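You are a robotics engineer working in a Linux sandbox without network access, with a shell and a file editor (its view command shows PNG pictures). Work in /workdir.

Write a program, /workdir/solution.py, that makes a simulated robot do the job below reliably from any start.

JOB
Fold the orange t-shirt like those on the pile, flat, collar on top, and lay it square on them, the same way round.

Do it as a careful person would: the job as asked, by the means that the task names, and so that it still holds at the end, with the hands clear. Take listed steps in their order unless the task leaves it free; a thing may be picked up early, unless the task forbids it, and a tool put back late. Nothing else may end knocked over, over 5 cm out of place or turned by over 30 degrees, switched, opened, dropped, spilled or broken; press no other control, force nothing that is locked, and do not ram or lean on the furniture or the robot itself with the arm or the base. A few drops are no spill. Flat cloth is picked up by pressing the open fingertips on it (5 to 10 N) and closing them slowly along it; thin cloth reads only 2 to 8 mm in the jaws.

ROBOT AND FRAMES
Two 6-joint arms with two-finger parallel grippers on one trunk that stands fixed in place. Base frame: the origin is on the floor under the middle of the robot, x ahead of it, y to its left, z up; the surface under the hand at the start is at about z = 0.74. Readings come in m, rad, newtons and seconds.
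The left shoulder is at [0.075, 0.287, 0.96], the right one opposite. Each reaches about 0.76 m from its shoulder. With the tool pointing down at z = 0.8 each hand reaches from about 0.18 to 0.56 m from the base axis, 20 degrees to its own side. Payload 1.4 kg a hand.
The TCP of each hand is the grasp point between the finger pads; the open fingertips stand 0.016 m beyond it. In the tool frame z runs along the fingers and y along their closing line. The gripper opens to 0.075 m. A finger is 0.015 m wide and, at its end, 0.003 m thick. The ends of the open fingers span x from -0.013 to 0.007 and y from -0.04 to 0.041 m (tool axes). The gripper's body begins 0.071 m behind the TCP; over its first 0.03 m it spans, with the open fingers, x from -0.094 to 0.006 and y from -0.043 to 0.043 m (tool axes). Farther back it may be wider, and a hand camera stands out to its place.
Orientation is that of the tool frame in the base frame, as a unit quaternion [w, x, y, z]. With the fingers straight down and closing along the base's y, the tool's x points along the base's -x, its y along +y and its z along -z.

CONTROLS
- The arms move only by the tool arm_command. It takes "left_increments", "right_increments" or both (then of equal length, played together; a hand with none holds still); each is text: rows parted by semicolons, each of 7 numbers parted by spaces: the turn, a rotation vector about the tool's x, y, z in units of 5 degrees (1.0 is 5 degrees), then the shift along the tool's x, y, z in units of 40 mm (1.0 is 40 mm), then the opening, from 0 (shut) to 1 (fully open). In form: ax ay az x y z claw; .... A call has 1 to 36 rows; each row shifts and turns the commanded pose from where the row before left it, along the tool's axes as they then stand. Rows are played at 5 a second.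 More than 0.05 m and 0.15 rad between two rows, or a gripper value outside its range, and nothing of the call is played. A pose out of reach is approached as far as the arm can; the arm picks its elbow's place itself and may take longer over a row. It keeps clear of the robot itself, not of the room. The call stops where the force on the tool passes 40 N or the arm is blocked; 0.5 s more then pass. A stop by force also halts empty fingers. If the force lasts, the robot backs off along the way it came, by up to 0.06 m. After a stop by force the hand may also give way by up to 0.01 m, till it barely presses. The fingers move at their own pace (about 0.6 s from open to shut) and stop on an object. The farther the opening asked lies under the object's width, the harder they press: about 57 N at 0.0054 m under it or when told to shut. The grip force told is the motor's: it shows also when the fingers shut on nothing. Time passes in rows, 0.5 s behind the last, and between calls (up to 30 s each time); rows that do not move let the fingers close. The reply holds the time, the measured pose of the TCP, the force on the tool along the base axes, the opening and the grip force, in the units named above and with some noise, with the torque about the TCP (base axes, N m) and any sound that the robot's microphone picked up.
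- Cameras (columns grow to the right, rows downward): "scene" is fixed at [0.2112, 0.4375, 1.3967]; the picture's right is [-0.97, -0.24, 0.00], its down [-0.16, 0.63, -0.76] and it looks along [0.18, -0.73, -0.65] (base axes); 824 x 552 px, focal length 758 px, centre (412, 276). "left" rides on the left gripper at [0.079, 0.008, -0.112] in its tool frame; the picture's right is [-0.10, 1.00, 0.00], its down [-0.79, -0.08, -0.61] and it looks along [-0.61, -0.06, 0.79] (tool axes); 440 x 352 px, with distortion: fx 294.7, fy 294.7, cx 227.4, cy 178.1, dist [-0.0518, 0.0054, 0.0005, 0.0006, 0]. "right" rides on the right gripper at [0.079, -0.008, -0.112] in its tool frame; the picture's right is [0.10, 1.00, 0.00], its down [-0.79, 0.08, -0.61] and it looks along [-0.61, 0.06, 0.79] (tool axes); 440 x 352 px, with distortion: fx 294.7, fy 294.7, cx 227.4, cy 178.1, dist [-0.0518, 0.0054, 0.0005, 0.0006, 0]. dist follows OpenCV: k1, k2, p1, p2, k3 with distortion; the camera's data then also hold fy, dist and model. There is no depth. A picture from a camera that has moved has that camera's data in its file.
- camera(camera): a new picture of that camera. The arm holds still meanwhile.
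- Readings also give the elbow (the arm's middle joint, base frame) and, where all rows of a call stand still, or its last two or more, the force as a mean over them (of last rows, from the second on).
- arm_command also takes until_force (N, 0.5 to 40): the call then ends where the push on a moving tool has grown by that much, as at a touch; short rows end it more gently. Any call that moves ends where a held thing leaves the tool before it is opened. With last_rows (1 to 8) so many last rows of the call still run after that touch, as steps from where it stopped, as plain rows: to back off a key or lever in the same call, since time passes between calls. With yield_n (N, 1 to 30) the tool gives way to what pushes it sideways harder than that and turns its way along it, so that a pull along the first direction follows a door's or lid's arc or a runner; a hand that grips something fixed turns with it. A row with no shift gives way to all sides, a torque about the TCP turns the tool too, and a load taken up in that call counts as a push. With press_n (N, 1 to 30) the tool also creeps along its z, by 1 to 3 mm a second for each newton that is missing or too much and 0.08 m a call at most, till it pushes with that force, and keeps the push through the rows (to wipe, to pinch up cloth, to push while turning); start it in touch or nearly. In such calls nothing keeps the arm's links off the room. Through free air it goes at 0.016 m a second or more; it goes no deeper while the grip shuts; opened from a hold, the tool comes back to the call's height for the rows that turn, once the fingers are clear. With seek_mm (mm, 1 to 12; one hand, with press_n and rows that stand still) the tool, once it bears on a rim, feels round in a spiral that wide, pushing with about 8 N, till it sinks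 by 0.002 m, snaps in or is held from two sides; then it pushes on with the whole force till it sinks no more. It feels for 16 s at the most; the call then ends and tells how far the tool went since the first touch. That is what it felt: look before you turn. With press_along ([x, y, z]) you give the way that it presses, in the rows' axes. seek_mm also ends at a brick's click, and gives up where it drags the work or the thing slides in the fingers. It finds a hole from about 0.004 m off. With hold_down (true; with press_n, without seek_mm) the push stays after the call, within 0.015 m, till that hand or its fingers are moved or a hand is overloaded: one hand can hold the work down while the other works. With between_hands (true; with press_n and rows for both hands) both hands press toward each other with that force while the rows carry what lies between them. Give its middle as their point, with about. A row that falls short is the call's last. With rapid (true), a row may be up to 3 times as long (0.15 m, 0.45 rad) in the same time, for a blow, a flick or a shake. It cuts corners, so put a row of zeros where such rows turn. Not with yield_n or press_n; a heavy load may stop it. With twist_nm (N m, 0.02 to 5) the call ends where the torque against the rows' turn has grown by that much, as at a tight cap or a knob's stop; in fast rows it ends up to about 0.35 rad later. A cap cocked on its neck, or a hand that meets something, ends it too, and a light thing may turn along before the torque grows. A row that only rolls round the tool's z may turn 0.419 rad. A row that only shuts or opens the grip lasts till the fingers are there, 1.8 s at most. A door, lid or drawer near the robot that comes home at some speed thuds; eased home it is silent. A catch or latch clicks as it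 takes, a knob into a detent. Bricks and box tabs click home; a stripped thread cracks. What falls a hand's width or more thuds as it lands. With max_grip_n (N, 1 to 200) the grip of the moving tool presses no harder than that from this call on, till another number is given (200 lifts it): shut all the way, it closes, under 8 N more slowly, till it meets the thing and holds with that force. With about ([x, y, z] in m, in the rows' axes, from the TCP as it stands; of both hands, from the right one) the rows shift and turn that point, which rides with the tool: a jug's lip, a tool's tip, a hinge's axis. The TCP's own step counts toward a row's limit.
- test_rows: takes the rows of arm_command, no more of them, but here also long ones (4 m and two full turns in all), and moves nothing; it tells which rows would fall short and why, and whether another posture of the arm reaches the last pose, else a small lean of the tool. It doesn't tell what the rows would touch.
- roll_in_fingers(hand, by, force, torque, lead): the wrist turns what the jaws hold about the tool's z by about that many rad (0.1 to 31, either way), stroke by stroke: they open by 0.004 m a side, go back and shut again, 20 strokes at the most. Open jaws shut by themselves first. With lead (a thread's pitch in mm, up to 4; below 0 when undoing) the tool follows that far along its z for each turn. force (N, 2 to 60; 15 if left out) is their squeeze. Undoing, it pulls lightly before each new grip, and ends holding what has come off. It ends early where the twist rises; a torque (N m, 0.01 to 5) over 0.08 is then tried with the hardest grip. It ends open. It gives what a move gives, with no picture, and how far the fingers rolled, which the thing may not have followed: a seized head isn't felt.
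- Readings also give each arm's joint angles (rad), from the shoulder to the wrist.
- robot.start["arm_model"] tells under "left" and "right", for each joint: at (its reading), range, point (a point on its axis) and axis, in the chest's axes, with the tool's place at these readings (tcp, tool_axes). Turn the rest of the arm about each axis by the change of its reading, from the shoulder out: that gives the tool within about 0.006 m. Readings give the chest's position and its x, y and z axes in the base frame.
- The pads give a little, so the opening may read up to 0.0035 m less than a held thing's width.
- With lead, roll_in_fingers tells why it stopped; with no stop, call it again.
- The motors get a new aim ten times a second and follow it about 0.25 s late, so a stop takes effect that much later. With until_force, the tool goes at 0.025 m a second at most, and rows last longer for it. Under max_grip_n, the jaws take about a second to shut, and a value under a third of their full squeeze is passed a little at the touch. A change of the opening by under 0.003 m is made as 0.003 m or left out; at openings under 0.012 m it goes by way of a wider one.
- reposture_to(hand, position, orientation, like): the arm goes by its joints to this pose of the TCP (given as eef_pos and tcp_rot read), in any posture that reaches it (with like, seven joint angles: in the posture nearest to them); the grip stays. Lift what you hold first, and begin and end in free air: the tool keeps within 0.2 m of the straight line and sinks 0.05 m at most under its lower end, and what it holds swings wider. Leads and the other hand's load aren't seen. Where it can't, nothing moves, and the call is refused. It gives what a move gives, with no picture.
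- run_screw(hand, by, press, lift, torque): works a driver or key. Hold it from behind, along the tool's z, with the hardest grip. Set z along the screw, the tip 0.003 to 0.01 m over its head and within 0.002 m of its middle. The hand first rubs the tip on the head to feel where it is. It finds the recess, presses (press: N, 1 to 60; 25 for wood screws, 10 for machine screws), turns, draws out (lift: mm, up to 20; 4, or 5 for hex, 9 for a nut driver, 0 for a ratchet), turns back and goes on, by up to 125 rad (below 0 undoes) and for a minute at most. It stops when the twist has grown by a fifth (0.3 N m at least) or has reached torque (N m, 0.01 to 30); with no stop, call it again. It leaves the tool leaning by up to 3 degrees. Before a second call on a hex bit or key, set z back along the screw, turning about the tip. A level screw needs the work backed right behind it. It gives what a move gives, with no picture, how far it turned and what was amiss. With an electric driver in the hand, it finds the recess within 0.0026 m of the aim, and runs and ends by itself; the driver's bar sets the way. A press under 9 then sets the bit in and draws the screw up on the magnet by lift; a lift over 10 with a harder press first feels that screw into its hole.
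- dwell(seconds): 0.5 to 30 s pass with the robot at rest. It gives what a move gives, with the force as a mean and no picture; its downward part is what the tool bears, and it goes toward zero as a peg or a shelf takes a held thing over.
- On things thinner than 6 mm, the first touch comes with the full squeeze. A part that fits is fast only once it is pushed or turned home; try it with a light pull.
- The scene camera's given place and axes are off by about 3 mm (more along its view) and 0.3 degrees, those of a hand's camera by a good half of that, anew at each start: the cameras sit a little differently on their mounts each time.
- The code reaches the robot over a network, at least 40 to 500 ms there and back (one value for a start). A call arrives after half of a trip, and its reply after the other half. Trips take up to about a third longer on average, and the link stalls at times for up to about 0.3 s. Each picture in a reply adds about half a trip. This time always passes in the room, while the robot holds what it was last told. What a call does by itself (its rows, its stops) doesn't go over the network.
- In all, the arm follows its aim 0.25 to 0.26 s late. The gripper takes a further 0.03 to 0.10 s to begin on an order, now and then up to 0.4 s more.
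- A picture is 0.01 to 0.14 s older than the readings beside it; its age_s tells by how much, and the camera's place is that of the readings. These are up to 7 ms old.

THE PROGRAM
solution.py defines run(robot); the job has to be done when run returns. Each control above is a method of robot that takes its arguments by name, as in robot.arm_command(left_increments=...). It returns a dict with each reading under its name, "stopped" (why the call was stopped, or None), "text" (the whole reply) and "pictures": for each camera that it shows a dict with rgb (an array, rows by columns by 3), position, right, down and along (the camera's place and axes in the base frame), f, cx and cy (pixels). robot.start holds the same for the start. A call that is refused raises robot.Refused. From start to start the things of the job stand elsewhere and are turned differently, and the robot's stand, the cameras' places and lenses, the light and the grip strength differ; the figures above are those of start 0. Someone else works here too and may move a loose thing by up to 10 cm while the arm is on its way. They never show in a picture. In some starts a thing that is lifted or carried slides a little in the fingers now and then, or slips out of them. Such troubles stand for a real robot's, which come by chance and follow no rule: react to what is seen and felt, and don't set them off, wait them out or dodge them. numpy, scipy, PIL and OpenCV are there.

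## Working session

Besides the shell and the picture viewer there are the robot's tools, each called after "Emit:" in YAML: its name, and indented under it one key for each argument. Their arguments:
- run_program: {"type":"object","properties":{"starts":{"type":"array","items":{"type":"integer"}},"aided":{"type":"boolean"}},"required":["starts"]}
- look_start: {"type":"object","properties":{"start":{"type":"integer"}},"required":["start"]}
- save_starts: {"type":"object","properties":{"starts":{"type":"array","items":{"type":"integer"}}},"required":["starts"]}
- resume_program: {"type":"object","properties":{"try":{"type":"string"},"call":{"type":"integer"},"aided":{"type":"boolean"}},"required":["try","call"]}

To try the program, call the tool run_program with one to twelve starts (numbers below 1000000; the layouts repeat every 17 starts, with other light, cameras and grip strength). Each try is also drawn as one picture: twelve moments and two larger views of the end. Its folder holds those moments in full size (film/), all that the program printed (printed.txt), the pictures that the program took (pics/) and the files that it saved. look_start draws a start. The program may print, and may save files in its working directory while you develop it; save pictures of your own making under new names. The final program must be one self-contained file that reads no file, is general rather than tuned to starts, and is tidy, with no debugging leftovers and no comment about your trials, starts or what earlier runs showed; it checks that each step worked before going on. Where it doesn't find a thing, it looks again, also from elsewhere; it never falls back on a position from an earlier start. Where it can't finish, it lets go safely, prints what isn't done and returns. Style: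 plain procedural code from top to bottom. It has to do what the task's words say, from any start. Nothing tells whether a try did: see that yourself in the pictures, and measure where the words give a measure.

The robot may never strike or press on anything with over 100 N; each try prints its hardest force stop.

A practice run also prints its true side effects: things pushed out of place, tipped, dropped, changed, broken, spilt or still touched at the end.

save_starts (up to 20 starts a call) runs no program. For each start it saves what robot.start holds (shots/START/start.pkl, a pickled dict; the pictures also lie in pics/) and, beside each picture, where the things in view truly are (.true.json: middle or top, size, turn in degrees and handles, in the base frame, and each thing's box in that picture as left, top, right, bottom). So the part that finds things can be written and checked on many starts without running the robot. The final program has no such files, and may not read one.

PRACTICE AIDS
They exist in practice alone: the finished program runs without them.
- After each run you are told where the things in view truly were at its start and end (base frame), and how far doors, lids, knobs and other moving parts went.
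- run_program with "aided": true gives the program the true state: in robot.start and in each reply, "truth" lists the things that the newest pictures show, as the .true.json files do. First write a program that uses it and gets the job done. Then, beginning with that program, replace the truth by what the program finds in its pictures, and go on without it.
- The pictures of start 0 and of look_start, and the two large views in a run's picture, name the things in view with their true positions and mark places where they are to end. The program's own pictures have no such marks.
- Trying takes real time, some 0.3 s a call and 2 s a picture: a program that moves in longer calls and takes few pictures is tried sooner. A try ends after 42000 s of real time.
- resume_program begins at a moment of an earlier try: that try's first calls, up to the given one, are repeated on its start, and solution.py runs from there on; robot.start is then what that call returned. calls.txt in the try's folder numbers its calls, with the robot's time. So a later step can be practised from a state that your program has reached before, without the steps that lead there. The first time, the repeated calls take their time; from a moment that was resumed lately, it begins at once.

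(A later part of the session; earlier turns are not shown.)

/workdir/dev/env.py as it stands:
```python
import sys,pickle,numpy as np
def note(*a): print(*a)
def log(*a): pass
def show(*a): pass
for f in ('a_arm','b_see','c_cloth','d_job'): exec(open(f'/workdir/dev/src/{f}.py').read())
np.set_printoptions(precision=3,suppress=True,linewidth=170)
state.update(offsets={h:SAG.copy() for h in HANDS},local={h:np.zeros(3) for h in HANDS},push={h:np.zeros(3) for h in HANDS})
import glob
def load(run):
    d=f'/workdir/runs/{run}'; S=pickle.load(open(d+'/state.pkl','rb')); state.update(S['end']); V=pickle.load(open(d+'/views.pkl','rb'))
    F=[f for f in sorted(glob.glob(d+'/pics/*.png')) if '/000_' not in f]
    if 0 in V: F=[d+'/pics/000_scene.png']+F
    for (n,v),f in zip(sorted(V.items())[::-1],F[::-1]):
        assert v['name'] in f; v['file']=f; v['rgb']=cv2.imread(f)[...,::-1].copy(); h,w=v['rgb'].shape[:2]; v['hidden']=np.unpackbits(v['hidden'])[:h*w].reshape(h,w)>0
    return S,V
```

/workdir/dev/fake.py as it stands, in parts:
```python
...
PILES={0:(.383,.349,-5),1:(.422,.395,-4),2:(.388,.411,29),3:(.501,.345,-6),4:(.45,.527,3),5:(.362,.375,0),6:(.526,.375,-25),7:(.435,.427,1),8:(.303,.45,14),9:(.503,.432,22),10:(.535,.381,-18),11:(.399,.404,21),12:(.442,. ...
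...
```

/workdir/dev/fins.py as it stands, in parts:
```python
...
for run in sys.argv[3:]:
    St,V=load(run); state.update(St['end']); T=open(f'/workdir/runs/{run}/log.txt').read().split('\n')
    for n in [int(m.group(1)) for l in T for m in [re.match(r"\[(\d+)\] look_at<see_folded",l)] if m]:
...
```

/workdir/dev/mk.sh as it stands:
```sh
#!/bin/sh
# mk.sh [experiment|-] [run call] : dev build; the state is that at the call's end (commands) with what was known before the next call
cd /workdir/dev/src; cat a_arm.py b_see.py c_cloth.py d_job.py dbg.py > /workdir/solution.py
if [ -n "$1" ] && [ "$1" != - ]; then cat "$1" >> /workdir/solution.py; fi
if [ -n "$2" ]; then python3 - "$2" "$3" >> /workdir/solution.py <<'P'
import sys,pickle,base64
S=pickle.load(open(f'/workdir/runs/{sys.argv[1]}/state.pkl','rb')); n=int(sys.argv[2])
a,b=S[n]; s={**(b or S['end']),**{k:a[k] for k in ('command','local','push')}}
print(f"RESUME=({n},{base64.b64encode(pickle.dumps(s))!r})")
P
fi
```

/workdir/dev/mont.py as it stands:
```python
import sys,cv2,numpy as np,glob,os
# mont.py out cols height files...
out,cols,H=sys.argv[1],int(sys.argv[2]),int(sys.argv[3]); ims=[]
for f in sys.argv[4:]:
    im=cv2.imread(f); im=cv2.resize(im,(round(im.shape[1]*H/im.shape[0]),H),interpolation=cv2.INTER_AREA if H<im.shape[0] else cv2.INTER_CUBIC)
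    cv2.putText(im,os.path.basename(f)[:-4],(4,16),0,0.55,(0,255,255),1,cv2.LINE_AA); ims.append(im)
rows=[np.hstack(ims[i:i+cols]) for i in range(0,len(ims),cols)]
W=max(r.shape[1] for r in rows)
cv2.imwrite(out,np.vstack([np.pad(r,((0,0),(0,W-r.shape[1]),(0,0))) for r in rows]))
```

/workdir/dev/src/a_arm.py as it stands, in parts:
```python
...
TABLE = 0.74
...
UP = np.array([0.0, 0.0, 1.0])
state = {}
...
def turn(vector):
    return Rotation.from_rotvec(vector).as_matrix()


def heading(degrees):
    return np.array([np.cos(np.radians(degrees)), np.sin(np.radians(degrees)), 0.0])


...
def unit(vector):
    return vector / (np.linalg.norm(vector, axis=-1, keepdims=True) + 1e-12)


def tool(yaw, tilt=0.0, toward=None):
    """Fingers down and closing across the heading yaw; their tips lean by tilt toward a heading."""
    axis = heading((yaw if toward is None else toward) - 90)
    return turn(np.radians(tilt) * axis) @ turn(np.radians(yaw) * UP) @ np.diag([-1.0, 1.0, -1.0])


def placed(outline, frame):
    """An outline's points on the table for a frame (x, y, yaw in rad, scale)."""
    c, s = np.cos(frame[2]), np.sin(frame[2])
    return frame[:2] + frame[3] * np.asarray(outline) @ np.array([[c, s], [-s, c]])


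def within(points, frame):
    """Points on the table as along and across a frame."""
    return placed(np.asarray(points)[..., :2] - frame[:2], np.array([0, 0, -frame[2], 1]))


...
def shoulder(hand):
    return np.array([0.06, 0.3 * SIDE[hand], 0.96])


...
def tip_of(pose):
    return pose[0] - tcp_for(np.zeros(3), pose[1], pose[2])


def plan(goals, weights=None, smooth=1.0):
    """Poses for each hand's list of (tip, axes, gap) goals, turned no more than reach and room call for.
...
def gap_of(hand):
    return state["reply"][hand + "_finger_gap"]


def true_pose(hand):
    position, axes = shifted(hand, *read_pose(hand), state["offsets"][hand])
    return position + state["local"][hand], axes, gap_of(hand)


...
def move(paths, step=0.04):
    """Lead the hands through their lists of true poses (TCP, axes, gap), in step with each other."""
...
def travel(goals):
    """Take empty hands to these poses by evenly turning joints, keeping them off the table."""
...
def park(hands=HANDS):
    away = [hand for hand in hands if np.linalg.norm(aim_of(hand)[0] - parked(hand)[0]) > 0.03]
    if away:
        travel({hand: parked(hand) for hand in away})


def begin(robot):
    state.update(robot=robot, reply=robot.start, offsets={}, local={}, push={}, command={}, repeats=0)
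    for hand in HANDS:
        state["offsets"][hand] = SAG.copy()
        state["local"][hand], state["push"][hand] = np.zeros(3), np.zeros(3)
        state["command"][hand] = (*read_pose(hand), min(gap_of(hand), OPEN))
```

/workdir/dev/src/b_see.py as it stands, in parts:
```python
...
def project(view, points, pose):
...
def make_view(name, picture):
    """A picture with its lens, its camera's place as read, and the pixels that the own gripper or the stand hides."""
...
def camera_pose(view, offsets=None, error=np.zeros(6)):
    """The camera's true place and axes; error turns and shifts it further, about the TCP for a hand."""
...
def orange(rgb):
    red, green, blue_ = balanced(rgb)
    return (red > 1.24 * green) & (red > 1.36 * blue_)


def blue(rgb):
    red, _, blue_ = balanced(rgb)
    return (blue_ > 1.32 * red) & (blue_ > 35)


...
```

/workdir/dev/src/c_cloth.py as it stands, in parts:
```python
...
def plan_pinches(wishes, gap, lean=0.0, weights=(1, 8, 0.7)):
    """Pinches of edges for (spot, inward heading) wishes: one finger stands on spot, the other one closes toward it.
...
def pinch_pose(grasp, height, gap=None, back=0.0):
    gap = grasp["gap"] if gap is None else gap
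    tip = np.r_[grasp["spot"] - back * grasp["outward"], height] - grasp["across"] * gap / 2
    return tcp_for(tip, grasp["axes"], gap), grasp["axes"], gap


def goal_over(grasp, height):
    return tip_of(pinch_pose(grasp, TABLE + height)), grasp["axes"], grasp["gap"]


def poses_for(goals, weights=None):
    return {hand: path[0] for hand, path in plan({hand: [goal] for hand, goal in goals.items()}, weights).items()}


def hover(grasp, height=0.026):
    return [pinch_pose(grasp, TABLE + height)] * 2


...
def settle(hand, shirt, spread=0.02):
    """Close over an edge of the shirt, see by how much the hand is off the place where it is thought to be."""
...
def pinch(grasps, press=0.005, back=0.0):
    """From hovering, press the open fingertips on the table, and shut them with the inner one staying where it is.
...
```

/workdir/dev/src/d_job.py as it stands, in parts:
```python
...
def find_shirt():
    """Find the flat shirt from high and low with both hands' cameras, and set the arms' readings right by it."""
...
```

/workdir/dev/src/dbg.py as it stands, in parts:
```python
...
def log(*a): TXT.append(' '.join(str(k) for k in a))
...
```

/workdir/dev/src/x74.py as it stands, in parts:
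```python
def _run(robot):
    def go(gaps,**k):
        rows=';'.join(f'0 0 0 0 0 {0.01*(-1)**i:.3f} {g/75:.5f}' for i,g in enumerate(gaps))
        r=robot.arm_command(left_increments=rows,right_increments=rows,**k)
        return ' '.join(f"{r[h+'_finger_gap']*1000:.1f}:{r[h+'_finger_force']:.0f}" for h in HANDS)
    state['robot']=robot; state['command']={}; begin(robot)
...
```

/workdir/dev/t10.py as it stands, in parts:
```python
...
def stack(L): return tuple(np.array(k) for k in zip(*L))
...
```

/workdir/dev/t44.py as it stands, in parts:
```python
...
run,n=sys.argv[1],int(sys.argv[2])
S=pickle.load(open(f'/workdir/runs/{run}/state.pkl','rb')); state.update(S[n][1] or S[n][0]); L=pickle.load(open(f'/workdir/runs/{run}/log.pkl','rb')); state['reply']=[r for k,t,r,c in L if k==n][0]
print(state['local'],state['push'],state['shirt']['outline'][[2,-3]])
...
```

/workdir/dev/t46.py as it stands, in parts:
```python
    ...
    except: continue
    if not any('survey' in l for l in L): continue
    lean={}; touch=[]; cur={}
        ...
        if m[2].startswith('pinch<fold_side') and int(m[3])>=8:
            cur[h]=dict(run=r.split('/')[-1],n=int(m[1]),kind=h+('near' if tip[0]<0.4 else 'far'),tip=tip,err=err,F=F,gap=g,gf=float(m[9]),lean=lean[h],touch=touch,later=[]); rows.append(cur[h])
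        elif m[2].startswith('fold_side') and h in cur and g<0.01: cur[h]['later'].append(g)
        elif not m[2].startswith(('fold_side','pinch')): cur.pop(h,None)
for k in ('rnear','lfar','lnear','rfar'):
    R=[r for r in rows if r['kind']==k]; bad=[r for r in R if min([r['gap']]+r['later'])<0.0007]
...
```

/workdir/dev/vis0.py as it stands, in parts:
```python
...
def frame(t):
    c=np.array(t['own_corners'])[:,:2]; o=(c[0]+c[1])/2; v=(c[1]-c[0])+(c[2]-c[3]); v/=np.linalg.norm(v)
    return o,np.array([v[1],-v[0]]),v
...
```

Emit:
resume_program:
  try: "079_start108"
  call: 27

```text
start 108: the program ran to its end; ended at 57 s after 2 calls; force stops 0; side effects: work tee is still touched; picture: runs/083_start108/film.png
truly, at the start (base frame, m): orange t-shirt middle [0.501, -0.103, 0.742], its own corners (two of the hem, then the upper outer ends) [[0.242, -0.287, 0.742], [0.24, 0.078, 0.743], [0.626, 0.172, 0.743], [0.629, -0.377, 0.743]], the middle of its top edge [0.725, -0.102, 0.742], 100% lying open
truly, at the end (base frame, m): orange t-shirt middle [0.493, -0.094, 0.742], its own corners (two of the hem, then the upper outer ends) [[0.236, -0.278, 0.742], [0.243, 0.048, 0.761], [0.623, 0.178, 0.745], [0.621, -0.367, 0.742]], the middle of its top edge [0.715, -0.092, 0.742], 100% lying open; folded blue t-shirt middle [0.526, 0.375, 0.771], turned -115.0 degrees; folded grey t-shirt middle [0.527, 0.379, 0.75], turned -116.0 degrees
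56.2 [(0.0008, 58.6, [0.5939, 0.1654, 0.7587], [-5.7, 3.5, 9.8]), (0.0016, 59.0, [0.2464, 0.0495, 0.7801], [0.6, 1.5, -0.3])]
```

```bash
cd /workdir/dev; R=/workdir/runs; python3 - <<'E'
import cv2,glob,numpy as np
R='/workdir/runs/'
a=sorted(glob.glob(R+'082_start107/pics/*right.png'))[-1]; b=sorted(glob.glob(R+'083_start108/pics/*left.png'))[-1]; c=sorted(glob.glob(R+'083_start108/pics/*right.png'))[-1]
cv2.imwrite('/tmp/m.png',np.hstack([cv2.resize(cv2.imread(f)[50:230,130:330],None,fx=2.5,fy=2.5,interpolation=cv2.INTER_CUBIC) for f in (a,b,c)]))
E
```

```text
(no output)
```

View /tmp/m.png

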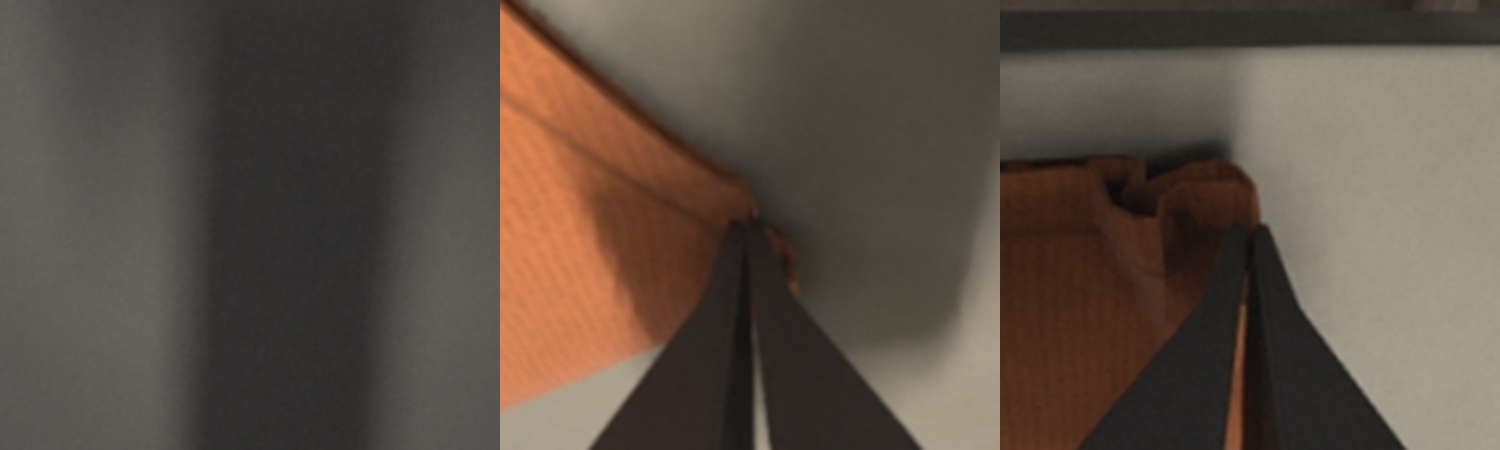

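```bash
cd /workdir/dev; cat > src/x75.py <<'E'
def _run(robot):
    begin(robot); shirt=find_shirt(); frame=shirt['frame']; yaw=np.degrees(frame[2]); out=[]
    V=[(0,0.006),(2,0.006),(4.5,0.003),(4.5,0.006),(4.5,0.01),(7.5,0.006),(7.5,0.01),(11,0.006)]
    rng=np.random.default_rng(int(frame[0]*1e6)); V=[V[k] for k in rng.permutation(8)]
    for side,hand in ((1,'right'),(-1,'left')):
        for j,along in enumerate((0.014,0.09,0.165,0.24)):
            lean,press=V.pop()
            try:
                spot=placed([along,side*0.158],frame); inward=yaw-90*side
                axes=turn(np.radians(11)*heading(yaw+90))@tool(yaw,lean,inward)
                g={'spot':spot,'axes':axes,'across':heading(inward),'gap':0.045,'outward':unit(spot-shoulder(hand)[:2])}
                if j==0: g=plan_pinches({hand:(spot,inward)},0.045,lean)[hand]
                past=np.maximum(goal_over(g,0.04)[0],[0.215,-1,0]),tool(yaw,-28),0.045
                travel(poses_for({hand:(past[0]+0.04*UP,*past[1:])})); move(plan({hand:[past]*2}))
                with suppress(Trouble): settle(hand,shirt); state['local'][hand][0]*=(j==0)
                move({hand:hover(g)})
                with suppress(Trouble): pinch({hand:g},press)
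                r=state['reply']; a=gap_of(hand),r[hand+'_finger_force'],r[hand+'_ft_force'][2]
                move({hand:[pinch_pose(g,TABLE+0.012,0.0)]*2}); b=gap_of(hand)
                move({hand:[pinch_pose(g,TABLE+0.003,0.0),pinch_pose(g,TABLE+0.003,0.025),pinch_pose(g,TABLE+0.003,0.045),pinch_pose(g,TABLE+0.03,0.045)]})
                move(plan({hand:[(past[0]+0.04*UP,*past[1:])]}))
                log('RES',hand,j,lean,press,*a,b)
            except Trouble as e: log('SKIP',e)
        park()
E
./mk.sh x75.py
```

```text
(no output)
```

Emit:
run_program:
  starts: [103,107,109,35,75,108]
  aided: true

```text
start 103: the program ran to its end; ended at 85 s after 57 calls; force stops 0; side effects: none; picture: runs/084_start103/film.png
truly, at the start (base frame, m): orange t-shirt middle [0.442, -0.038, 0.742], its own corners (two of the hem, then the upper outer ends) [[0.187, -0.227, 0.742], [0.178, 0.138, 0.742], [0.562, 0.24, 0.743], [0.576, -0.309, 0.743]], the middle of its top edge [0.666, -0.032, 0.742], 100% lying open; folded blue t-shirt middle [0.422, 0.395, 0.771], turned -94.0 degrees; folded grey t-shirt middle [0.422, 0.392, 0.75], turned -96.0 degrees
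truly, at the end (base frame, m): orange t-shirt middle [0.427, -0.023, 0.743], its own corners (two of the hem, then the upper outer ends) [[0.166, -0.193, 0.742], [0.182, 0.157, 0.742], [0.566, 0.244, 0.742], [0.531, -0.302, 0.742]], the middle of its top edge [0.649, -0.035, 0.742], 100% lying open
[33] !! ["right hand out of reach, approached as far as the arm can: row 1 (row 1: the arm can't take that pose from this posture; short by 0.004 m and 0.052 rad)"]
[37] !! ["right hand out of reach, approached as far as the arm can: row 1 (row 1: the arm can't take that pose from this posture; short by 0.006 m and 0.087 rad)"]
[48] !! ["left hand out of reach, approached as far as the arm can: row 2 (row 2: the arm can't take that pose from this posture; short by 0.021 m and 0.035 rad)"]
[51] !! ["left hand out of reach, approached as far as the arm can: row 2 (row 2: the arm can't take that pose from this posture; short by 0.006 m and 0.105 rad)"]
[52] !! ["left hand out of reach, approached as far as the arm can: row 3 (row 3: the arm can't take that pose from this posture; short by 0.018 m and 0.017 rad)"]
[56] !! ['left hand out of reach, approached as far as the arm can: row 1 (row 1: the arm is stretched; short by 0.003 m and 0.087 rad)']

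start 107: the program ran to its end; ended at 98 s after 65 calls; force stops 0; side effects: none; picture: runs/084_start107/film.png
truly, at the start (base frame, m): orange t-shirt middle [0.437, -0.114, 0.742], its own corners (two of the hem, then the upper outer ends) [[0.185, -0.307, 0.742], [0.17, 0.058, 0.742], [0.552, 0.166, 0.743], [0.575, -0.383, 0.743]], the middle of its top edge [0.661, -0.105, 0.742], 100% lying open; folded blue t-shirt middle [0.362, 0.375, 0.771], turned -90.0 degrees; folded grey t-shirt middle [0.362, 0.376, 0.75], turned -92.0 degrees
truly, at the end (base frame, m): orange t-shirt middle [0.417, -0.108, 0.743], its own corners (two of the hem, then the upper outer ends) [[0.178, -0.3, 0.742], [0.164, 0.044, 0.749], [0.542, 0.167, 0.742], [0.524, -0.377, 0.742]], the middle of its top edge [0.637, -0.108, 0.742], 99% lying open; folded blue t-shirt middle [0.362, 0.375, 0.771], turned -90.0 degrees; folded grey t-shirt middle [0.362, 0.376, 0.75], turned -92.0 degrees
[34] !! ['right hand out of reach, approached as far as the arm can: row 2 (row 2: joint 4 at its end (1 is at the shoulder); short by 0.005 m and 0.105 rad)']
[35] !! ['right hand out of reach, approached as far as the arm can: row 1 (row 1: joint 4 at its end (1 is at the shoulder); short by 0.011 m and 0.0 rad)']
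[36] !! ['right hand out of reach, approached as far as the arm can: row 1 (row 1: joint 4 at its end (1 is at the shoulder); short by 0.006 m and 0.07 rad)']
[40] !! ["right hand out of reach, approached as far as the arm can: row 1 (row 1: the arm can't take that pose from this posture; short by 0.004 m and 0.052 rad)"]
[41] !! ['right hand out of reach, approached as far as the arm can: row 1 (row 1: joint 4 at its end (1 is at the shoulder); short by 0.018 m and 0.0 rad)']
[42] !! ["right hand out of reach, approached as far as the arm can: row 1 (row 1: the arm can't take that pose from this posture; short by 0.011 m and 0.105 rad)"]
[56] !! ['left hand out of reach, approached as far as the arm can: row 1 (row 1: the arm is stretched; short by 0.003 m and 0.105 rad)']
[60] !! ['left hand out of reach, approached as far as the arm can: row 1 (row 1: the arm is stretched; short by 0.002 m and 0.087 rad)']
[64] !! ['left hand out of reach, approached as far as the arm can: row 1 (row 1: the arm is stretched; short by 0.002 m and 0.087 rad)']

start 109: the program ran to its end; ended at 83 s after 57 calls; force stops 0; side effects: none; picture: runs/084_start109/film.png
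truly, at the start (base frame, m): orange t-shirt middle [0.456, -0.009, 0.742], its own corners (two of the hem, then the upper outer ends) [[0.211, -0.21, 0.742], [0.183, 0.154, 0.742], [0.562, 0.275, 0.743], [0.603, -0.273, 0.743]], the middle of its top edge [0.679, 0.008, 0.742], 100% lying open; folded blue t-shirt middle [0.435, 0.427, 0.771], turned -89.0 degrees; folded grey t-shirt middle [0.435, 0.429, 0.75], turned -90.0 degrees
truly, at the end (base frame, m): orange t-shirt middle [0.443, -0.008, 0.742], its own corners (two of the hem, then the upper outer ends) [[0.193, -0.192, 0.746], [0.182, 0.145, 0.75], [0.556, 0.272, 0.742], [0.58, -0.276, 0.742]], the middle of its top edge [0.666, 0.002, 0.742], 100% lying open
[24] !! ['right hand out of reach, approached as far as the arm can: row 2 (row 2: joint 4 at its end (1 is at the shoulder); short by 0.008 m and 0.122 rad)']
[25] !! ["right hand out of reach, approached as far as the arm can: row 1 (row 1: the arm can't take that pose from this posture; short by 0.021 m and 0.0 rad)"]
[26] !! ["right hand out of reach, approached as far as the arm can: row 1 (row 1: the arm can't take that pose from this posture; short by 0.011 m and 0.087 rad)"]
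[30] !! ["right hand out of reach, approached as far as the arm can: row 1 (row 1: the arm can't take that pose from this posture; short by 0.005 m and 0.105 rad)"]
[34] !! ["right hand out of reach, approached as far as the arm can: row 1 (row 1: the arm can't take that pose from this posture; short by 0.003 m and 0.105 rad)"]
[48] !! ["left hand out of reach, approached as far as the arm can: row 1 (row 1: the arm can't take that pose from this posture; short by 0.003 m and 0.052 rad)"]
[52] !! ["left hand out of reach, approached as far as the arm can: row 1 (row 1: the arm can't take that pose from this posture; short by 0.004 m and 0.105 rad)"]
[56] !! ['left hand out of reach, approached as far as the arm can: row 1 (row 1: the arm is stretched; short by 0.004 m and 0.07 rad)']

start 35: the program ran to its end; ended at 114 s after 62 calls; force stops 0; side effects: none; picture: runs/084_start35/film.png
truly, at the start (base frame, m): orange t-shirt middle [0.442, -0.038, 0.742], its own corners (two of the hem, then the upper outer ends) [[0.187, -0.227, 0.742], [0.178, 0.138, 0.742], [0.562, 0.24, 0.743], [0.576, -0.309, 0.743]], the middle of its top edge [0.666, -0.032, 0.742], 100% lying open; folded blue t-shirt middle [0.422, 0.395, 0.771], turned -94.0 degrees; folded grey t-shirt middle [0.422, 0.392, 0.75], turned -96.0 degrees
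truly, at the end (base frame, m): orange t-shirt middle [0.43, -0.037, 0.742], its own corners (two of the hem, then the upper outer ends) [[0.185, -0.224, 0.746], [0.173, 0.129, 0.742], [0.551, 0.24, 0.742], [0.555, -0.308, 0.742]], the middle of its top edge [0.653, -0.033, 0.742], 100% lying open; folded blue t-shirt middle [0.422, 0.395, 0.771], turned -94.0 degrees; folded grey t-shirt middle [0.422, 0.392, 0.75], turned -96.0 degrees
[24] !! ['right hand out of reach, approached as far as the arm can: row 2 (row 2: joint 4 at its end (1 is at the shoulder); short by 0.006 m and 0.122 rad)']
[33] !! ["right hand out of reach, approached as far as the arm can: row 3 (row 3: the arm can't take that pose from this posture; short by 0.007 m and 0.105 rad)"]
[34] !! ["right hand out of reach, approached as far as the arm can: row 1 (row 1: the arm can't take that pose from this posture; short by 0.023 m and 0.0 rad)"]
[35] !! ["right hand out of reach, approached as far as the arm can: row 1 (row 1: the arm can't take that pose from this posture; short by 0.009 m and 0.122 rad)"]
[39] !! ["right hand out of reach, approached as far as the arm can: row 1 (row 1: the arm can't take that pose from this posture; short by 0.005 m and 0.087 rad)"]
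[53] !! ["left hand out of reach, approached as far as the arm can: row 1 (row 1: the arm can't take that pose from this posture; short by 0.003 m and 0.087 rad)"]
[57] !! ["left hand out of reach, approached as far as the arm can: row 1 (row 1: the arm can't take that pose from this posture; short by 0.004 m and 0.087 rad)"]
[61] !! ['left hand out of reach, approached as far as the arm can: row 1 (row 1: the arm is stretched; short by 0.003 m and 0.087 rad)']

start 75: the program ran to its end; ended at 81 s after 57 calls; force stops 0; side effects: none; picture: runs/084_start75/film.png
truly, at the start (base frame, m): orange t-shirt middle [0.456, -0.009, 0.742], its own corners (two of the hem, then the upper outer ends) [[0.211, -0.21, 0.742], [0.183, 0.154, 0.742], [0.562, 0.275, 0.743], [0.603, -0.273, 0.743]], the middle of its top edge [0.679, 0.008, 0.742], 100% lying open; folded blue t-shirt middle [0.435, 0.427, 0.771], turned -89.0 degrees; folded grey t-shirt middle [0.435, 0.429, 0.75], turned -90.0 degrees
truly, at the end (base frame, m): orange t-shirt middle [0.447, -0.006, 0.742], its own corners (two of the hem, then the upper outer ends) [[0.203, -0.197, 0.744], [0.184, 0.15, 0.742], [0.561, 0.274, 0.742], [0.582, -0.274, 0.742]], the middle of its top edge [0.67, 0.004, 0.742], 100% lying open; folded blue t-shirt middle [0.435, 0.427, 0.771], turned -89.0 degrees; folded grey t-shirt middle [0.435, 0.429, 0.75], turned -90.0 degrees
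[24] !! ['right hand out of reach, approached as far as the arm can: row 2 (row 2: joint 4 at its end (1 is at the shoulder); short by 0.007 m and 0.122 rad)']
[25] !! ["right hand out of reach, approached as far as the arm can: row 1 (row 1: the arm can't take that pose from this posture; short by 0.024 m and 0.0 rad)"]
[26] !! ["right hand out of reach, approached as far as the arm can: row 1 (row 1: the arm can't take that pose from this posture; short by 0.011 m and 0.087 rad)"]
[30] !! ["right hand out of reach, approached as far as the arm can: row 1 (row 1: the arm can't take that pose from this posture; short by 0.004 m and 0.087 rad)"]
[34] !! ["right hand out of reach, approached as far as the arm can: row 1 (row 1: the arm can't take that pose from this posture; short by 0.004 m and 0.105 rad)"]
[48] !! ["left hand out of reach, approached as far as the arm can: row 1 (row 1: the arm can't take that pose from this posture; short by 0.003 m and 0.07 rad)"]
[52] !! ["left hand out of reach, approached as far as the arm can: row 1 (row 1: the arm can't take that pose from this posture; short by 0.004 m and 0.105 rad)"]
[56] !! ['left hand out of reach, approached as far as the arm can: row 1 (row 1: the arm is stretched; short by 0.004 m and 0.105 rad)']

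start 108: the program ran to its end; ended at 87 s after 52 calls; force stops 0; side effects: none; picture: runs/084_start108/film.png
truly, at the start (base frame, m): orange t-shirt middle [0.501, -0.103, 0.742], its own corners (two of the hem, then the upper outer ends) [[0.242, -0.287, 0.742], [0.24, 0.078, 0.743], [0.626, 0.172, 0.743], [0.629, -0.377, 0.743]], the middle of its top edge [0.725, -0.102, 0.742], 100% lying open
truly, at the end (base frame, m): orange t-shirt middle [0.497, -0.099, 0.742], its own corners (two of the hem, then the upper outer ends) [[0.236, -0.279, 0.742], [0.243, 0.081, 0.742], [0.625, 0.174, 0.742], [0.622, -0.374, 0.742]], the middle of its top edge [0.721, -0.1, 0.742], 100% lying open
[24] !! ['right hand out of reach, approached as far as the arm can: row 2 (row 2: joint 4 at its end (1 is at the shoulder); short by 0.005 m and 0.105 rad)']
[25] !! ['right hand out of reach, approached as far as the arm can: row 1 (row 1: joint 4 at its end (1 is at the shoulder); short by 0.011 m and 0.0 rad)']
[26] !! ['right hand out of reach, approached as far as the arm can: row 1 (row 1: joint 4 at its end (1 is at the shoulder); short by 0.007 m and 0.105 rad)']
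[30] !! ["right hand out of reach, approached as far as the arm can: row 1 (row 1: the arm can't take that pose from this posture; short by 0.003 m and 0.07 rad)"]
[34] !! ["right hand out of reach, approached as far as the arm can: row 1 (row 1: the arm can't take that pose from this posture; short by 0.004 m and 0.105 rad)"]
[39] !! ["left hand out of reach, approached as far as the arm can: row 3 (row 3: the arm can't take that pose from this posture; short by 0.002 m and 0.14 rad)"]
[43] !! ['left hand out of reach, approached as far as the arm can: row 1 (row 1: the arm is stretched; short by 0.003 m and 0.087 rad)']
[47] !! ['left hand out of reach, approached as far as the arm can: row 1 (row 1: the arm is stretched; short by 0.004 m and 0.087 rad)']
[51] !! ['left hand out of reach, approached as far as the arm can: row 1 (row 1: the arm is stretched; short by 0.003 m and 0.105 rad)']
```

```bash
cd /workdir/runs; d=$(ls -d */ | sort | tail -1 | cut -c1-3); grep -h SKIP ${d}_*/log.txt; grep -H "^RES" ${d}_*/log.txt | sed 's/.*start//;s/.log.txt:RES//' | awk '{k=$4" "$5; a[k]=a[k] sprintf(" %s%s%d:%.1f/%d/%d/%.1f", $1,substr($2,1,1),$3,$6*1000,$7,$8,$9*1000)} END {for (k in a) print k,a[k]}' | sort -n
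```

```text
SKIP the arm fell short of its way (out of reach)
SKIP the arm fell short of its way (out of reach)
SKIP the arm fell short of its way (out of reach)
SKIP the arm fell short of its way (out of reach)
SKIP the arm fell short of its way (out of reach)
SKIP the arm fell short of its way (out of reach)
SKIP the arm fell short of its way (out of reach)
SKIP the arm fell short of its way (out of reach)
SKIP the arm fell short of its way (out of reach)
SKIP the arm fell short of its way (out of reach)
SKIP the arm fell short of its way (out of reach)
SKIP the arm fell short of its way (out of reach)
SKIP the arm fell short of its way (out of reach)
SKIP the arm fell short of its way (out of reach)
SKIP the arm fell short of its way (out of reach)
SKIP the arm fell short of its way (out of reach)
SKIP the arm fell short of its way (out of reach)
SKIP the arm fell short of its way (out of reach)
SKIP the arm fell short of its way (out of reach)
SKIP the arm fell short of its way (out of reach)
SKIP the arm fell short of its way (out of reach)
SKIP the arm fell short of its way (out of reach)
SKIP the arm fell short of its way (out of reach)
SKIP the arm fell short of its way (out of reach)
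SKIP the arm fell short of its way (out of reach)
SKIP the arm fell short of its way (out of reach)
SKIP the arm fell short of its way (out of reach)
SKIP the arm fell short of its way (out of reach)
SKIP the arm fell short of its way (out of reach)
SKIP the arm fell short of its way (out of reach)
SKIP the arm fell short of its way (out of reach)
SKIP the arm fell short of its way (out of reach)
SKIP the arm fell short of its way (out of reach)
SKIP the arm fell short of its way (out of reach)
0 0.006  107l0:0.0/43/7/0.0 108r0:2.7/58/11/2.7 109r0:2.2/55/9/2.2
2 0.006  103r1:2.7/52/10/2.7 75r0:2.4/55/12/2.4
4.5 0.003  107r0:2.2/11/7/2.2 35r0:1.6/51/6/1.6 75l0:2.4/55/4/2.4
4.5 0.01  35l0:2.3/52/11/2.3
7.5 0.006  107r1:1.6/49/8/1.4
7.5 0.01  103r0:0.0/19/11/0.0 109l0:1.9/55/9/1.5
11 0.006  103l0:1.5/52/4/1.5 35r1:0.0/40/5/0.0
```

```bash
cd /workdir/dev; sed -i "s#0\[4-9\]\*#0[0-9]*#" t46.py; cat > t47.py <<'E'
exec(open('t46.py').read().split("for k in ('rnear'")[0].replace("if not any('survey' in l for l in L): continue","").replace("lean=lean[h]","lean=lean.get(h,(99,99))"))
for k in ('rnear','lnear','lfar','rfar'):
    R=[r for r in rows if r['kind']==k]
    for l in sorted({r['lean'][0] for r in R}):
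        Q=[r for r in R if r['lean'][0]==l]; g=np.array([r['gap'] for r in Q])*1000; f=np.array([r['gf'] for r in Q])
        print(k,l,len(Q),'runs',Q[0]['run'][:3],Q[-1]['run'][:3],'fail',(g<1.2).sum(),'gap',np.percentile(g[f>35],[10,50,90]).round(1) if (f>35).any() else '', 'erry',np.median([r['err'][1] for r in Q]))
R=[r for r in rows if r['kind']=='rnear' and r['run']>'04']
for lo,hi in ((-20,0),(0,5),(5,9),(9,20)):
    Q=[r for r in R if lo<=r['lean'][1]<hi]; g=np.array([r['gap'] for r in Q if r['gf']>35])*1000; print('tilt',lo,hi,len(Q),(g<1.2).sum(),np.percentile(g,[10,50,90]).round(1) if len(g) else '')
for r in rows:
    if r['run']>'04' and 0<r['gap']<0.0014: print(r['run'],r['kind'],r['tip'],r['err'],r['F'],r['gap'],r['gf'],r['later'],r['lean'])
E
python3 t47.py
```

```text
rnear -6.0 1 runs 042 042 fail 0 gap  erry 8.0
rnear -5.0 14 runs 041 080 fail 0 gap [1.8 2.  2.4] erry 5.0
rnear -4.0 88 runs 041 080 fail 3 gap [1.8 2.2 2.6] erry 8.0
rnear -3.0 21 runs 042 076 fail 0 gap [1.9 2.2 2.8] erry 9.0
rnear -2.0 6 runs 042 080 fail 0 gap [2.2 2.2 2.4] erry 7.0
rnear -1.0 1 runs 042 042 fail 0 gap [2.2 2.2 2.2] erry 6.0
rnear 0.0 20 runs 029 031 fail 7 gap [0.  2.  2.6] erry 7.0
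rnear 1.0 3 runs 030 031 fail 0 gap [2.  2.  2.2] erry 4.0
lnear -1.0 7 runs 030 031 fail 0 gap [2.2 2.7 2.7] erry -6.0
lnear -0.0 7 runs 030 031 fail 3 gap [0.  1.  2.3] erry -5.0
lnear 1.0 5 runs 046 072 fail 0 gap [2.7 2.9 3. ] erry -5.0
lnear 3.0 62 runs 041 080 fail 0 gap [2.3 2.6 2.9] erry -9.0
lnear 4.0 60 runs 041 080 fail 0 gap [2.1 2.5 2.6] erry -9.0
lfar -5.0 7 runs 041 041 fail 1 gap [0.9 1.8 1.9] erry 6.0
lfar -1.0 106 runs 042 080 fail 1 gap [1.4 1.7 2.2] erry 3.0
lfar -0.0 23 runs 029 072 fail 1 gap [1.4 1.6 2. ] erry 3.0
lfar 1.0 3 runs 061 080 fail 0 gap [1.6 1.7 1.8] erry 4.0
rfar -1.0 5 runs 046 072 fail 0 gap [1.6 1.6 1.7] erry -5.0
rfar 0.0 31 runs 030 080 fail 3 gap [1.1 1.8 2.1] erry -3.0
rfar 1.0 95 runs 042 080 fail 6 gap [1.4 1.9 2.2] erry -3.0
rfar 5.0 6 runs 041 041 fail 0 gap [1.5 1.7 1.9] erry -6.5
tilt -20 0 0 0 
tilt 0 5 42 0 [1.9 2.2 2.3]
tilt 5 9 48 1 [1.7 2.  2.6]
tilt 9 20 35 1 [1.8 2.3 2.6]
046_start47 rfar [ 0.599 -0.259  0.739] [ 3. -2. 11.] [-5. -2. 16.] 0.0009 50.0 [0.0009] (0.0, -20.0)
059_start44 rfar [ 0.593 -0.283  0.738] [ 4. -4.  8.] [-3. -2.  8.] 0.0012 53.0 [0.0008] (1.0, -18.0)
065_start44 rfar [ 0.591 -0.279  0.739] [ 3. -5.  7.] [-1. -2. 12.] 0.0012 40.0 [0.0012] (1.0, -17.0)
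065_start46 lfar [0.559 0.249 0.74 ] [-6.  5.  9.] [-2.  1. 13.] 0.0011 57.0 [0.001, 0.001] (-1.0, -11.0)
071_start44 rfar [ 0.592 -0.279  0.738] [ 4. -4.  7.] [ 2. -2. 13.] 0.0008 53.0 [0.0008] (1.0, -18.0)
071_start47 lfar [0.703 0.107 0.742] [ 8. -1. 10.] [-5.  2.  3.] 0.0012 50.0 [0.0012, 0.0012] (-1.0, -43.0)
071_start47 rfar [ 0.599 -0.261  0.738] [ 2. -2. 11.] [ 0. -1. 17.] 0.0009 50.0 [0.0009] (1.0, -19.0)
080_start112 rfar [ 0.595 -0.273  0.738] [ 6. -4.  6.] [ 3. -2.  8.] 0.0011 53.0 [0.0011] (1.0, -19.0)
```

```bash
cd /workdir/dev; cat > t48.py <<'E'
from env import *
import re
ims=[]
for run,hand in [a.split(':') for a in sys.argv[1:]]:
    S,V=load(run); L=pickle.load(open(f'/workdir/runs/{run}/log.pkl','rb')); T=open(f'/workdir/runs/{run}/log.txt').read()
    ns=[k for k,t,r,c in L if t.startswith('settle<fold_side') and V[k]['name']==hand]; n=ns[1] if hand=='right' else ns[0]
    state.update(S[n+1][0]); v=V[n]; im=cv2.resize(v['rgb'],None,fx=1.1,fy=1.1); sh=state['shirt']; side=SIDE[hand]
    pose=camera_pose(v,error=np.r_[0,0,0,state['local'][hand][:2],0]); P=lambda p:(project(v,np.c_[np.atleast_2d(p)[:,:2],np.full(len(np.atleast_2d(p)),CLOTH)],pose)*1.1).astype(np.int32)
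    O=placed(sh['outline'],sh['frame']); O=np.vstack([np.linspace(a,b,20) for a,b in zip(O,np.roll(O,-1,0))]); O=O[np.linalg.norm(O-placed([0.376,side*0.256],sh['frame']),axis=1)<0.13]
    for p in P(O): cv2.circle(im,tuple(p.tolist()),1,(0,255,0),-1)
    for p in P(placed([[0.376,side*0.256],[0.376,side*0.301]],sh['frame'])): cv2.circle(im,tuple(p.tolist()),4,(0,0,255),1)
    r=[r for k,t,r,c in L if k>n and t.startswith('pinch') and r[hand+'_finger_gap']<0.02][0]; state['reply']=r; tip=tip_of(true_pose(hand))
    cv2.circle(im,tuple(P(tip)[0].tolist()),4,(255,255,0),-1); cv2.putText(im,f"{run} {r[hand+'_finger_gap']*1000:.1f}",(5,20),0,0.6,(255,255,0),2); ims.append(im[:300])
    print(run,(within(tip,sh['frame'])*1000).round(),state['local'][hand],sh['frame'],state['offsets'][hand])
while len(ims)%3: ims.append(ims[0]*0)
cv2.imwrite('/tmp/m.png',np.vstack([np.hstack(ims[k:k+3]) for k in range(0,len(ims),3)])[...,::-1])
E
python3 t48.py 072_start44:right 072_start47:right 080_start112:right 080_start108:left 076_start54:right 076_start66:right
```

```text
072_start44 [ 374. -258.] [0.018 0.022 0.   ] [ 0.24  -0.003  0.011  0.988] [-0.001  0.008 -0.007 -0.052  0.02  -0.012]
072_start47 [ 376. -258.] [0.028 0.009 0.   ] [ 0.239 -0.007  0.054  0.996] [-0.001  0.008 -0.005  0.     0.006  0.022]
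080_start112 [ 374. -262.] [0.015 0.018 0.   ] [ 0.245 -0.001  0.021  0.99 ] [-0.004  0.006 -0.009 -0.05   0.013 -0.01 ]
080_start108 [377. 258.] [ 0.02  -0.011  0.   ] [ 0.238 -0.101 -0.002  0.992] [ 0.002  0.006 -0.006  0.024  0.013 -0.017]
076_start54 [ 370. -256.] [0.015 0.011 0.   ] [0.237 0.001 0.009 0.995] [-0.001  0.008 -0.007 -0.015 -0.053  0.031]
076_start66 [ 365. -259.] [0.011 0.01  0.   ] [0.221 0.01  0.012 0.993] [-0.002  0.008 -0.003  0.037  0.017 -0.039]
```

View /tmp/m.png

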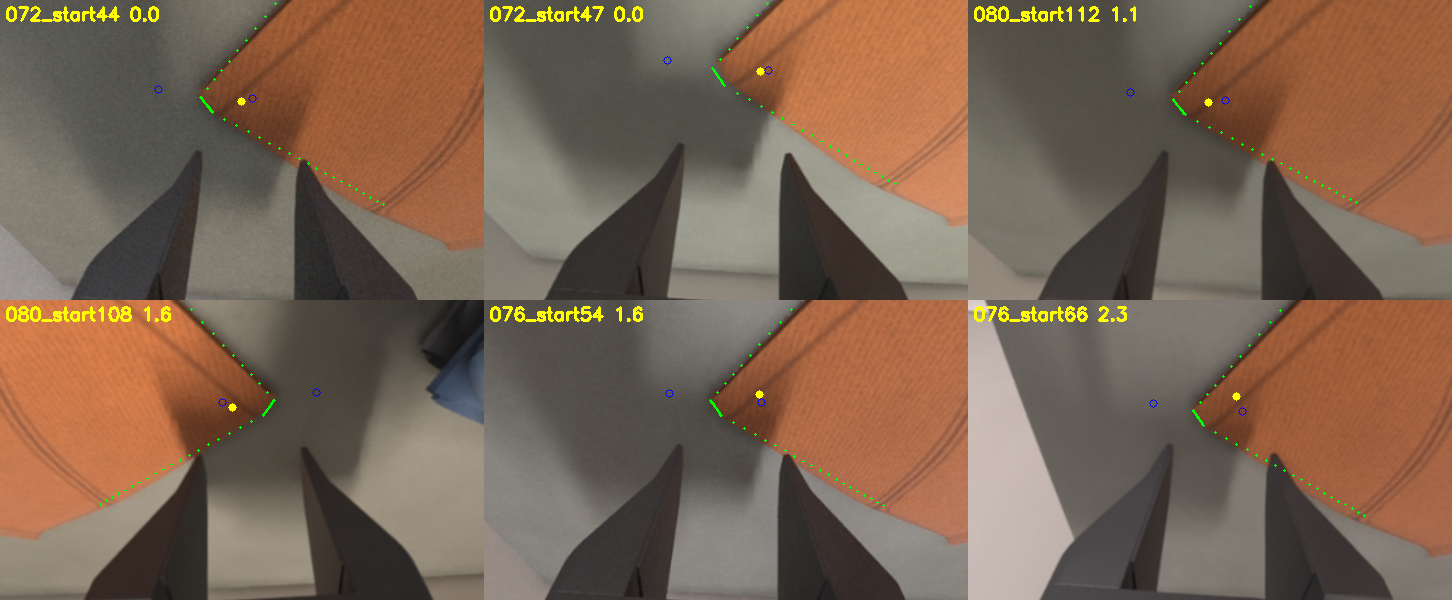

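```bash
cd /workdir/dev; R=/workdir/runs; sed -n 60,72p $R/079_start109/calls.txt | tr '\n' ';'; python3 - <<'E'
import cv2,glob,json,numpy as np
exec(open('/workdir/dev/env.py').read())
P={0:(.383,.349,-5),1:(.422,.395,-4),2:(.388,.411,29),3:(.501,.345,-6),4:(.45,.527,3),5:(.362,.375,0),6:(.526,.375,-25),7:(.435,.427,1),8:(.303,.45,14),9:(.503,.432,22),10:(.535,.381,-18),11:(.399,.404,21),12:(.442,.472,-1),13:(.427,.36,-27),14:(.461,.351,-9),15:(.515,.451,18),16:(.356,.334,-8)}
print(json.load(open(sorted(glob.glob('/workdir/runs/079_start109/pics/*left.json'))[-1])))
E
cat fin.py; python3 mont.py /tmp/m.png 4 300 $R/079_start109/pics/0{72_right,77_left,78_right,92_right}.png
```

```text
60 118.0 s camera;61 119.0 s arm_command;62 120.6 s arm_command;63 122.0 s arm_command;64 123.6 s arm_command;65 124.7 s arm_command;66 127.9 s arm_command;67 131.0 s arm_command;68 131.2 s camera;69 134.3 s arm_command;70 137.3 s arm_command;71 137.4 s camera;72 140.8 s arm_command;{'position': [0.3717, 0.4476, 1.2315], 'right': [0.9526, -0.2646, 0.15], 'down': [-0.2867, -0.9458, 0.153], 'along': [0.1014, -0.1887, -0.9768], 'f': 294.7, 'cx': 227.4, 'cy': 178.1, 'fy': 294.7, 'dist': [-0.0518, 0.0054, 0.0005, 0.0006, 0], 'model': 'radial', 'age_s': 0.041}
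# fin.py out size runs... : final top views, rectified about the pile, with the true blue (cyan) and grey (white) rectangles
from env import *
import re,glob
out,S=sys.argv[1],int(sys.argv[2]); ims=[]
for d in [k for a in sys.argv[3:] for k in sorted(glob.glob('/workdir/runs/'+a))]:
    run=d.split('/')[-1]; St,V=load(run); state.update(St['end']); T=open(d+'/log.txt').read().split('\n')
    ns=[int(m.group(1)) for l in T for m in [re.match(r"\[(\d+)\] look_at<(?:see_folded|find_folded<find_folded_shirt)",l)] if m]
    if not ns or 'pile' not in state: continue
    v=V[ns[-1]]; f=state['pile']['frame']; h=0.165
    G=placed(np.stack(np.meshgrid(np.linspace(h,-h,S),np.linspace(h,-h,S),indexing='ij'),-1),f)
    pix=project(v,np.concatenate([G,np.full((S,S,1),0.79)],-1),camera_pose(v)).astype('f4'); im=cv2.remap(v['rgb'],pix[...,0],pix[...,1],cv2.INTER_CUBIC)
    im=np.clip(im*(235.0/np.percentile(im,98)),0,255).astype('u1')
    r=np.array([[.122,.1075],[.122,-.1075],[-.122,-.1075],[-.122,.1075]])
    cv2.polylines(im,[np.round((h-r[:,::-1])/2/h*S).astype('i4')],True,(0,255,255),1)
    cv2.putText(im,run,(4,14),0,0.5,(255,255,0),1,cv2.LINE_AA); ims.append(im[...,::-1])
cols=4 if len(ims)>6 else 3
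rows=[np.hstack(ims[i:i+cols]) for i in range(0,len(ims),cols)]; W=max(r.shape[1] for r in rows)
cv2.imwrite(out,np.vstack([np.pad(r,((0,0),(0,W-r.shape[1]),(0,0))) for r in rows]))
```

View /tmp/m.png

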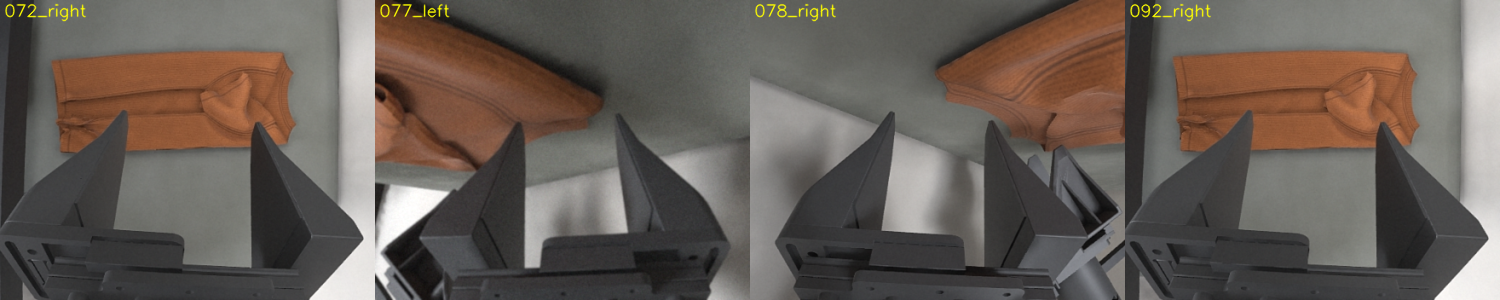

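```bash
cd /workdir; cat > solution.py <<'E'
def run(robot):
    print([l for l in robot.start['text'].split('\n') if 'reach' in l or 'eef' in l or 'angles' in l or 'stop' in l])
E
```

```text
(no output)
```

Emit:
resume_program:
  try: "079_start109"
  call: 61

```text
start 109: the program ran to its end; ended at 119 s after 0 calls; force stops 0; side effects: work tee is still touched; picture: runs/085_start109/film.png
truly, at the start (base frame, m): orange t-shirt middle [0.456, -0.009, 0.742], its own corners (two of the hem, then the upper outer ends) [[0.211, -0.21, 0.742], [0.183, 0.154, 0.742], [0.562, 0.275, 0.743], [0.603, -0.273, 0.743]], the middle of its top edge [0.679, 0.008, 0.742], 100% lying open; folded blue t-shirt middle [0.435, 0.427, 0.771], turned -89.0 degrees; folded grey t-shirt middle [0.435, 0.429, 0.75], turned -90.0 degrees
truly, at the end (base frame, m): orange t-shirt middle [0.447, -0.013, 0.747], its own corners (two of the hem, then the upper outer ends) [[0.2, -0.074, 0.756], [0.201, -0.032, 0.756], [0.577, -0.058, 0.754], [0.566, 0.042, 0.768]], the middle of its top edge [0.667, 0.005, 0.742], 51% lying open; folded blue t-shirt middle [0.435, 0.427, 0.771], turned -89.0 degrees; folded grey t-shirt middle [0.435, 0.429, 0.75], turned -90.0 degrees
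['left_eef_pos: [0.6559, 0.0854, 0.7871]', 'left_joint angles: [0.3, 1.421, 0.0, 0.356, 0.771, 1.3, -0.377]', 'left hand out of reach, approached as far as the arm can: row 1 (row 1: the arm is stretched; short by 0.015 m and 0.0 rad)', 'right_eef_pos: [0.6465, -0.0975, 0.7724]', 'right_joint angles: [0.265, 1.279, 0.0, 0.71, 0.564, 1.213, -0.428]']
```

```bash
cd /workdir/dev; cat > fin2.py <<'E'
# fin2.py out size runs... : final top views of final builds, rectified about the pile found in the first look
from env import *
import glob,json
from fake import PILES
out,S=sys.argv[1],int(sys.argv[2]); ims=[]
for d in [k for a in sys.argv[3:] for k in sorted(glob.glob('/workdir/runs/'+a))]:
    run=d.split('/')[-1]; f=sorted(glob.glob(d+'/pics/*left.png'))[-1]; p=json.load(open(f[:-3]+'json')); p['rgb']=cv2.imread(f)[...,::-1].copy()
    v=make_view('x',p); q=PILES[int(run.split('start')[1])%17]; fr=np.array([q[0],q[1],np.radians(q[2]),1]); pose=v['pose']
    m=(orange(v['rgb'])|blue(v['rgb'])).astype('u1'); h=0.165
    def remap(im,fr,h,S):
        G=placed(np.stack(np.meshgrid(np.linspace(h,-h,S),np.linspace(h,-h,S),indexing='ij'),-1),fr)
        pix=project(v,np.concatenate([G,np.full((S,S,1),0.79)],-1),pose).astype('f4'); return cv2.remap(im,pix[...,0],pix[...,1],cv2.INTER_CUBIC),G
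    M,G=remap(m,fr,0.22,220)
    if M.sum()<3000: continue
    fr[:2]=G[M>0].mean(0); im,_=remap(v['rgb'],fr,h,S); im=np.clip(im*(235.0/np.percentile(im,98)),0,255).astype('u1')
    r=np.array([[.122,.1075],[.122,-.1075],[-.122,-.1075],[-.122,.1075]])
    cv2.polylines(im,[np.round((h-r[:,::-1])/2/h*S).astype('i4')],True,(0,255,255),1)
    cv2.putText(im,run,(4,14),0,0.5,(255,255,0),1,cv2.LINE_AA); ims.append(im[...,::-1])
cols=4 if len(ims)>6 else 3
rows=[np.hstack(ims[i:i+cols]) for i in range(0,len(ims),cols)]; W=max(r.shape[1] for r in rows)
cv2.imwrite(out,np.vstack([np.pad(r,((0,0),(0,W-r.shape[1]),(0,0))) for r in rows]))
E
python3 fin2.py /tmp/f.png 360 '079_start10[2-69]' '079_start11*'
```

```text
(no output)
```

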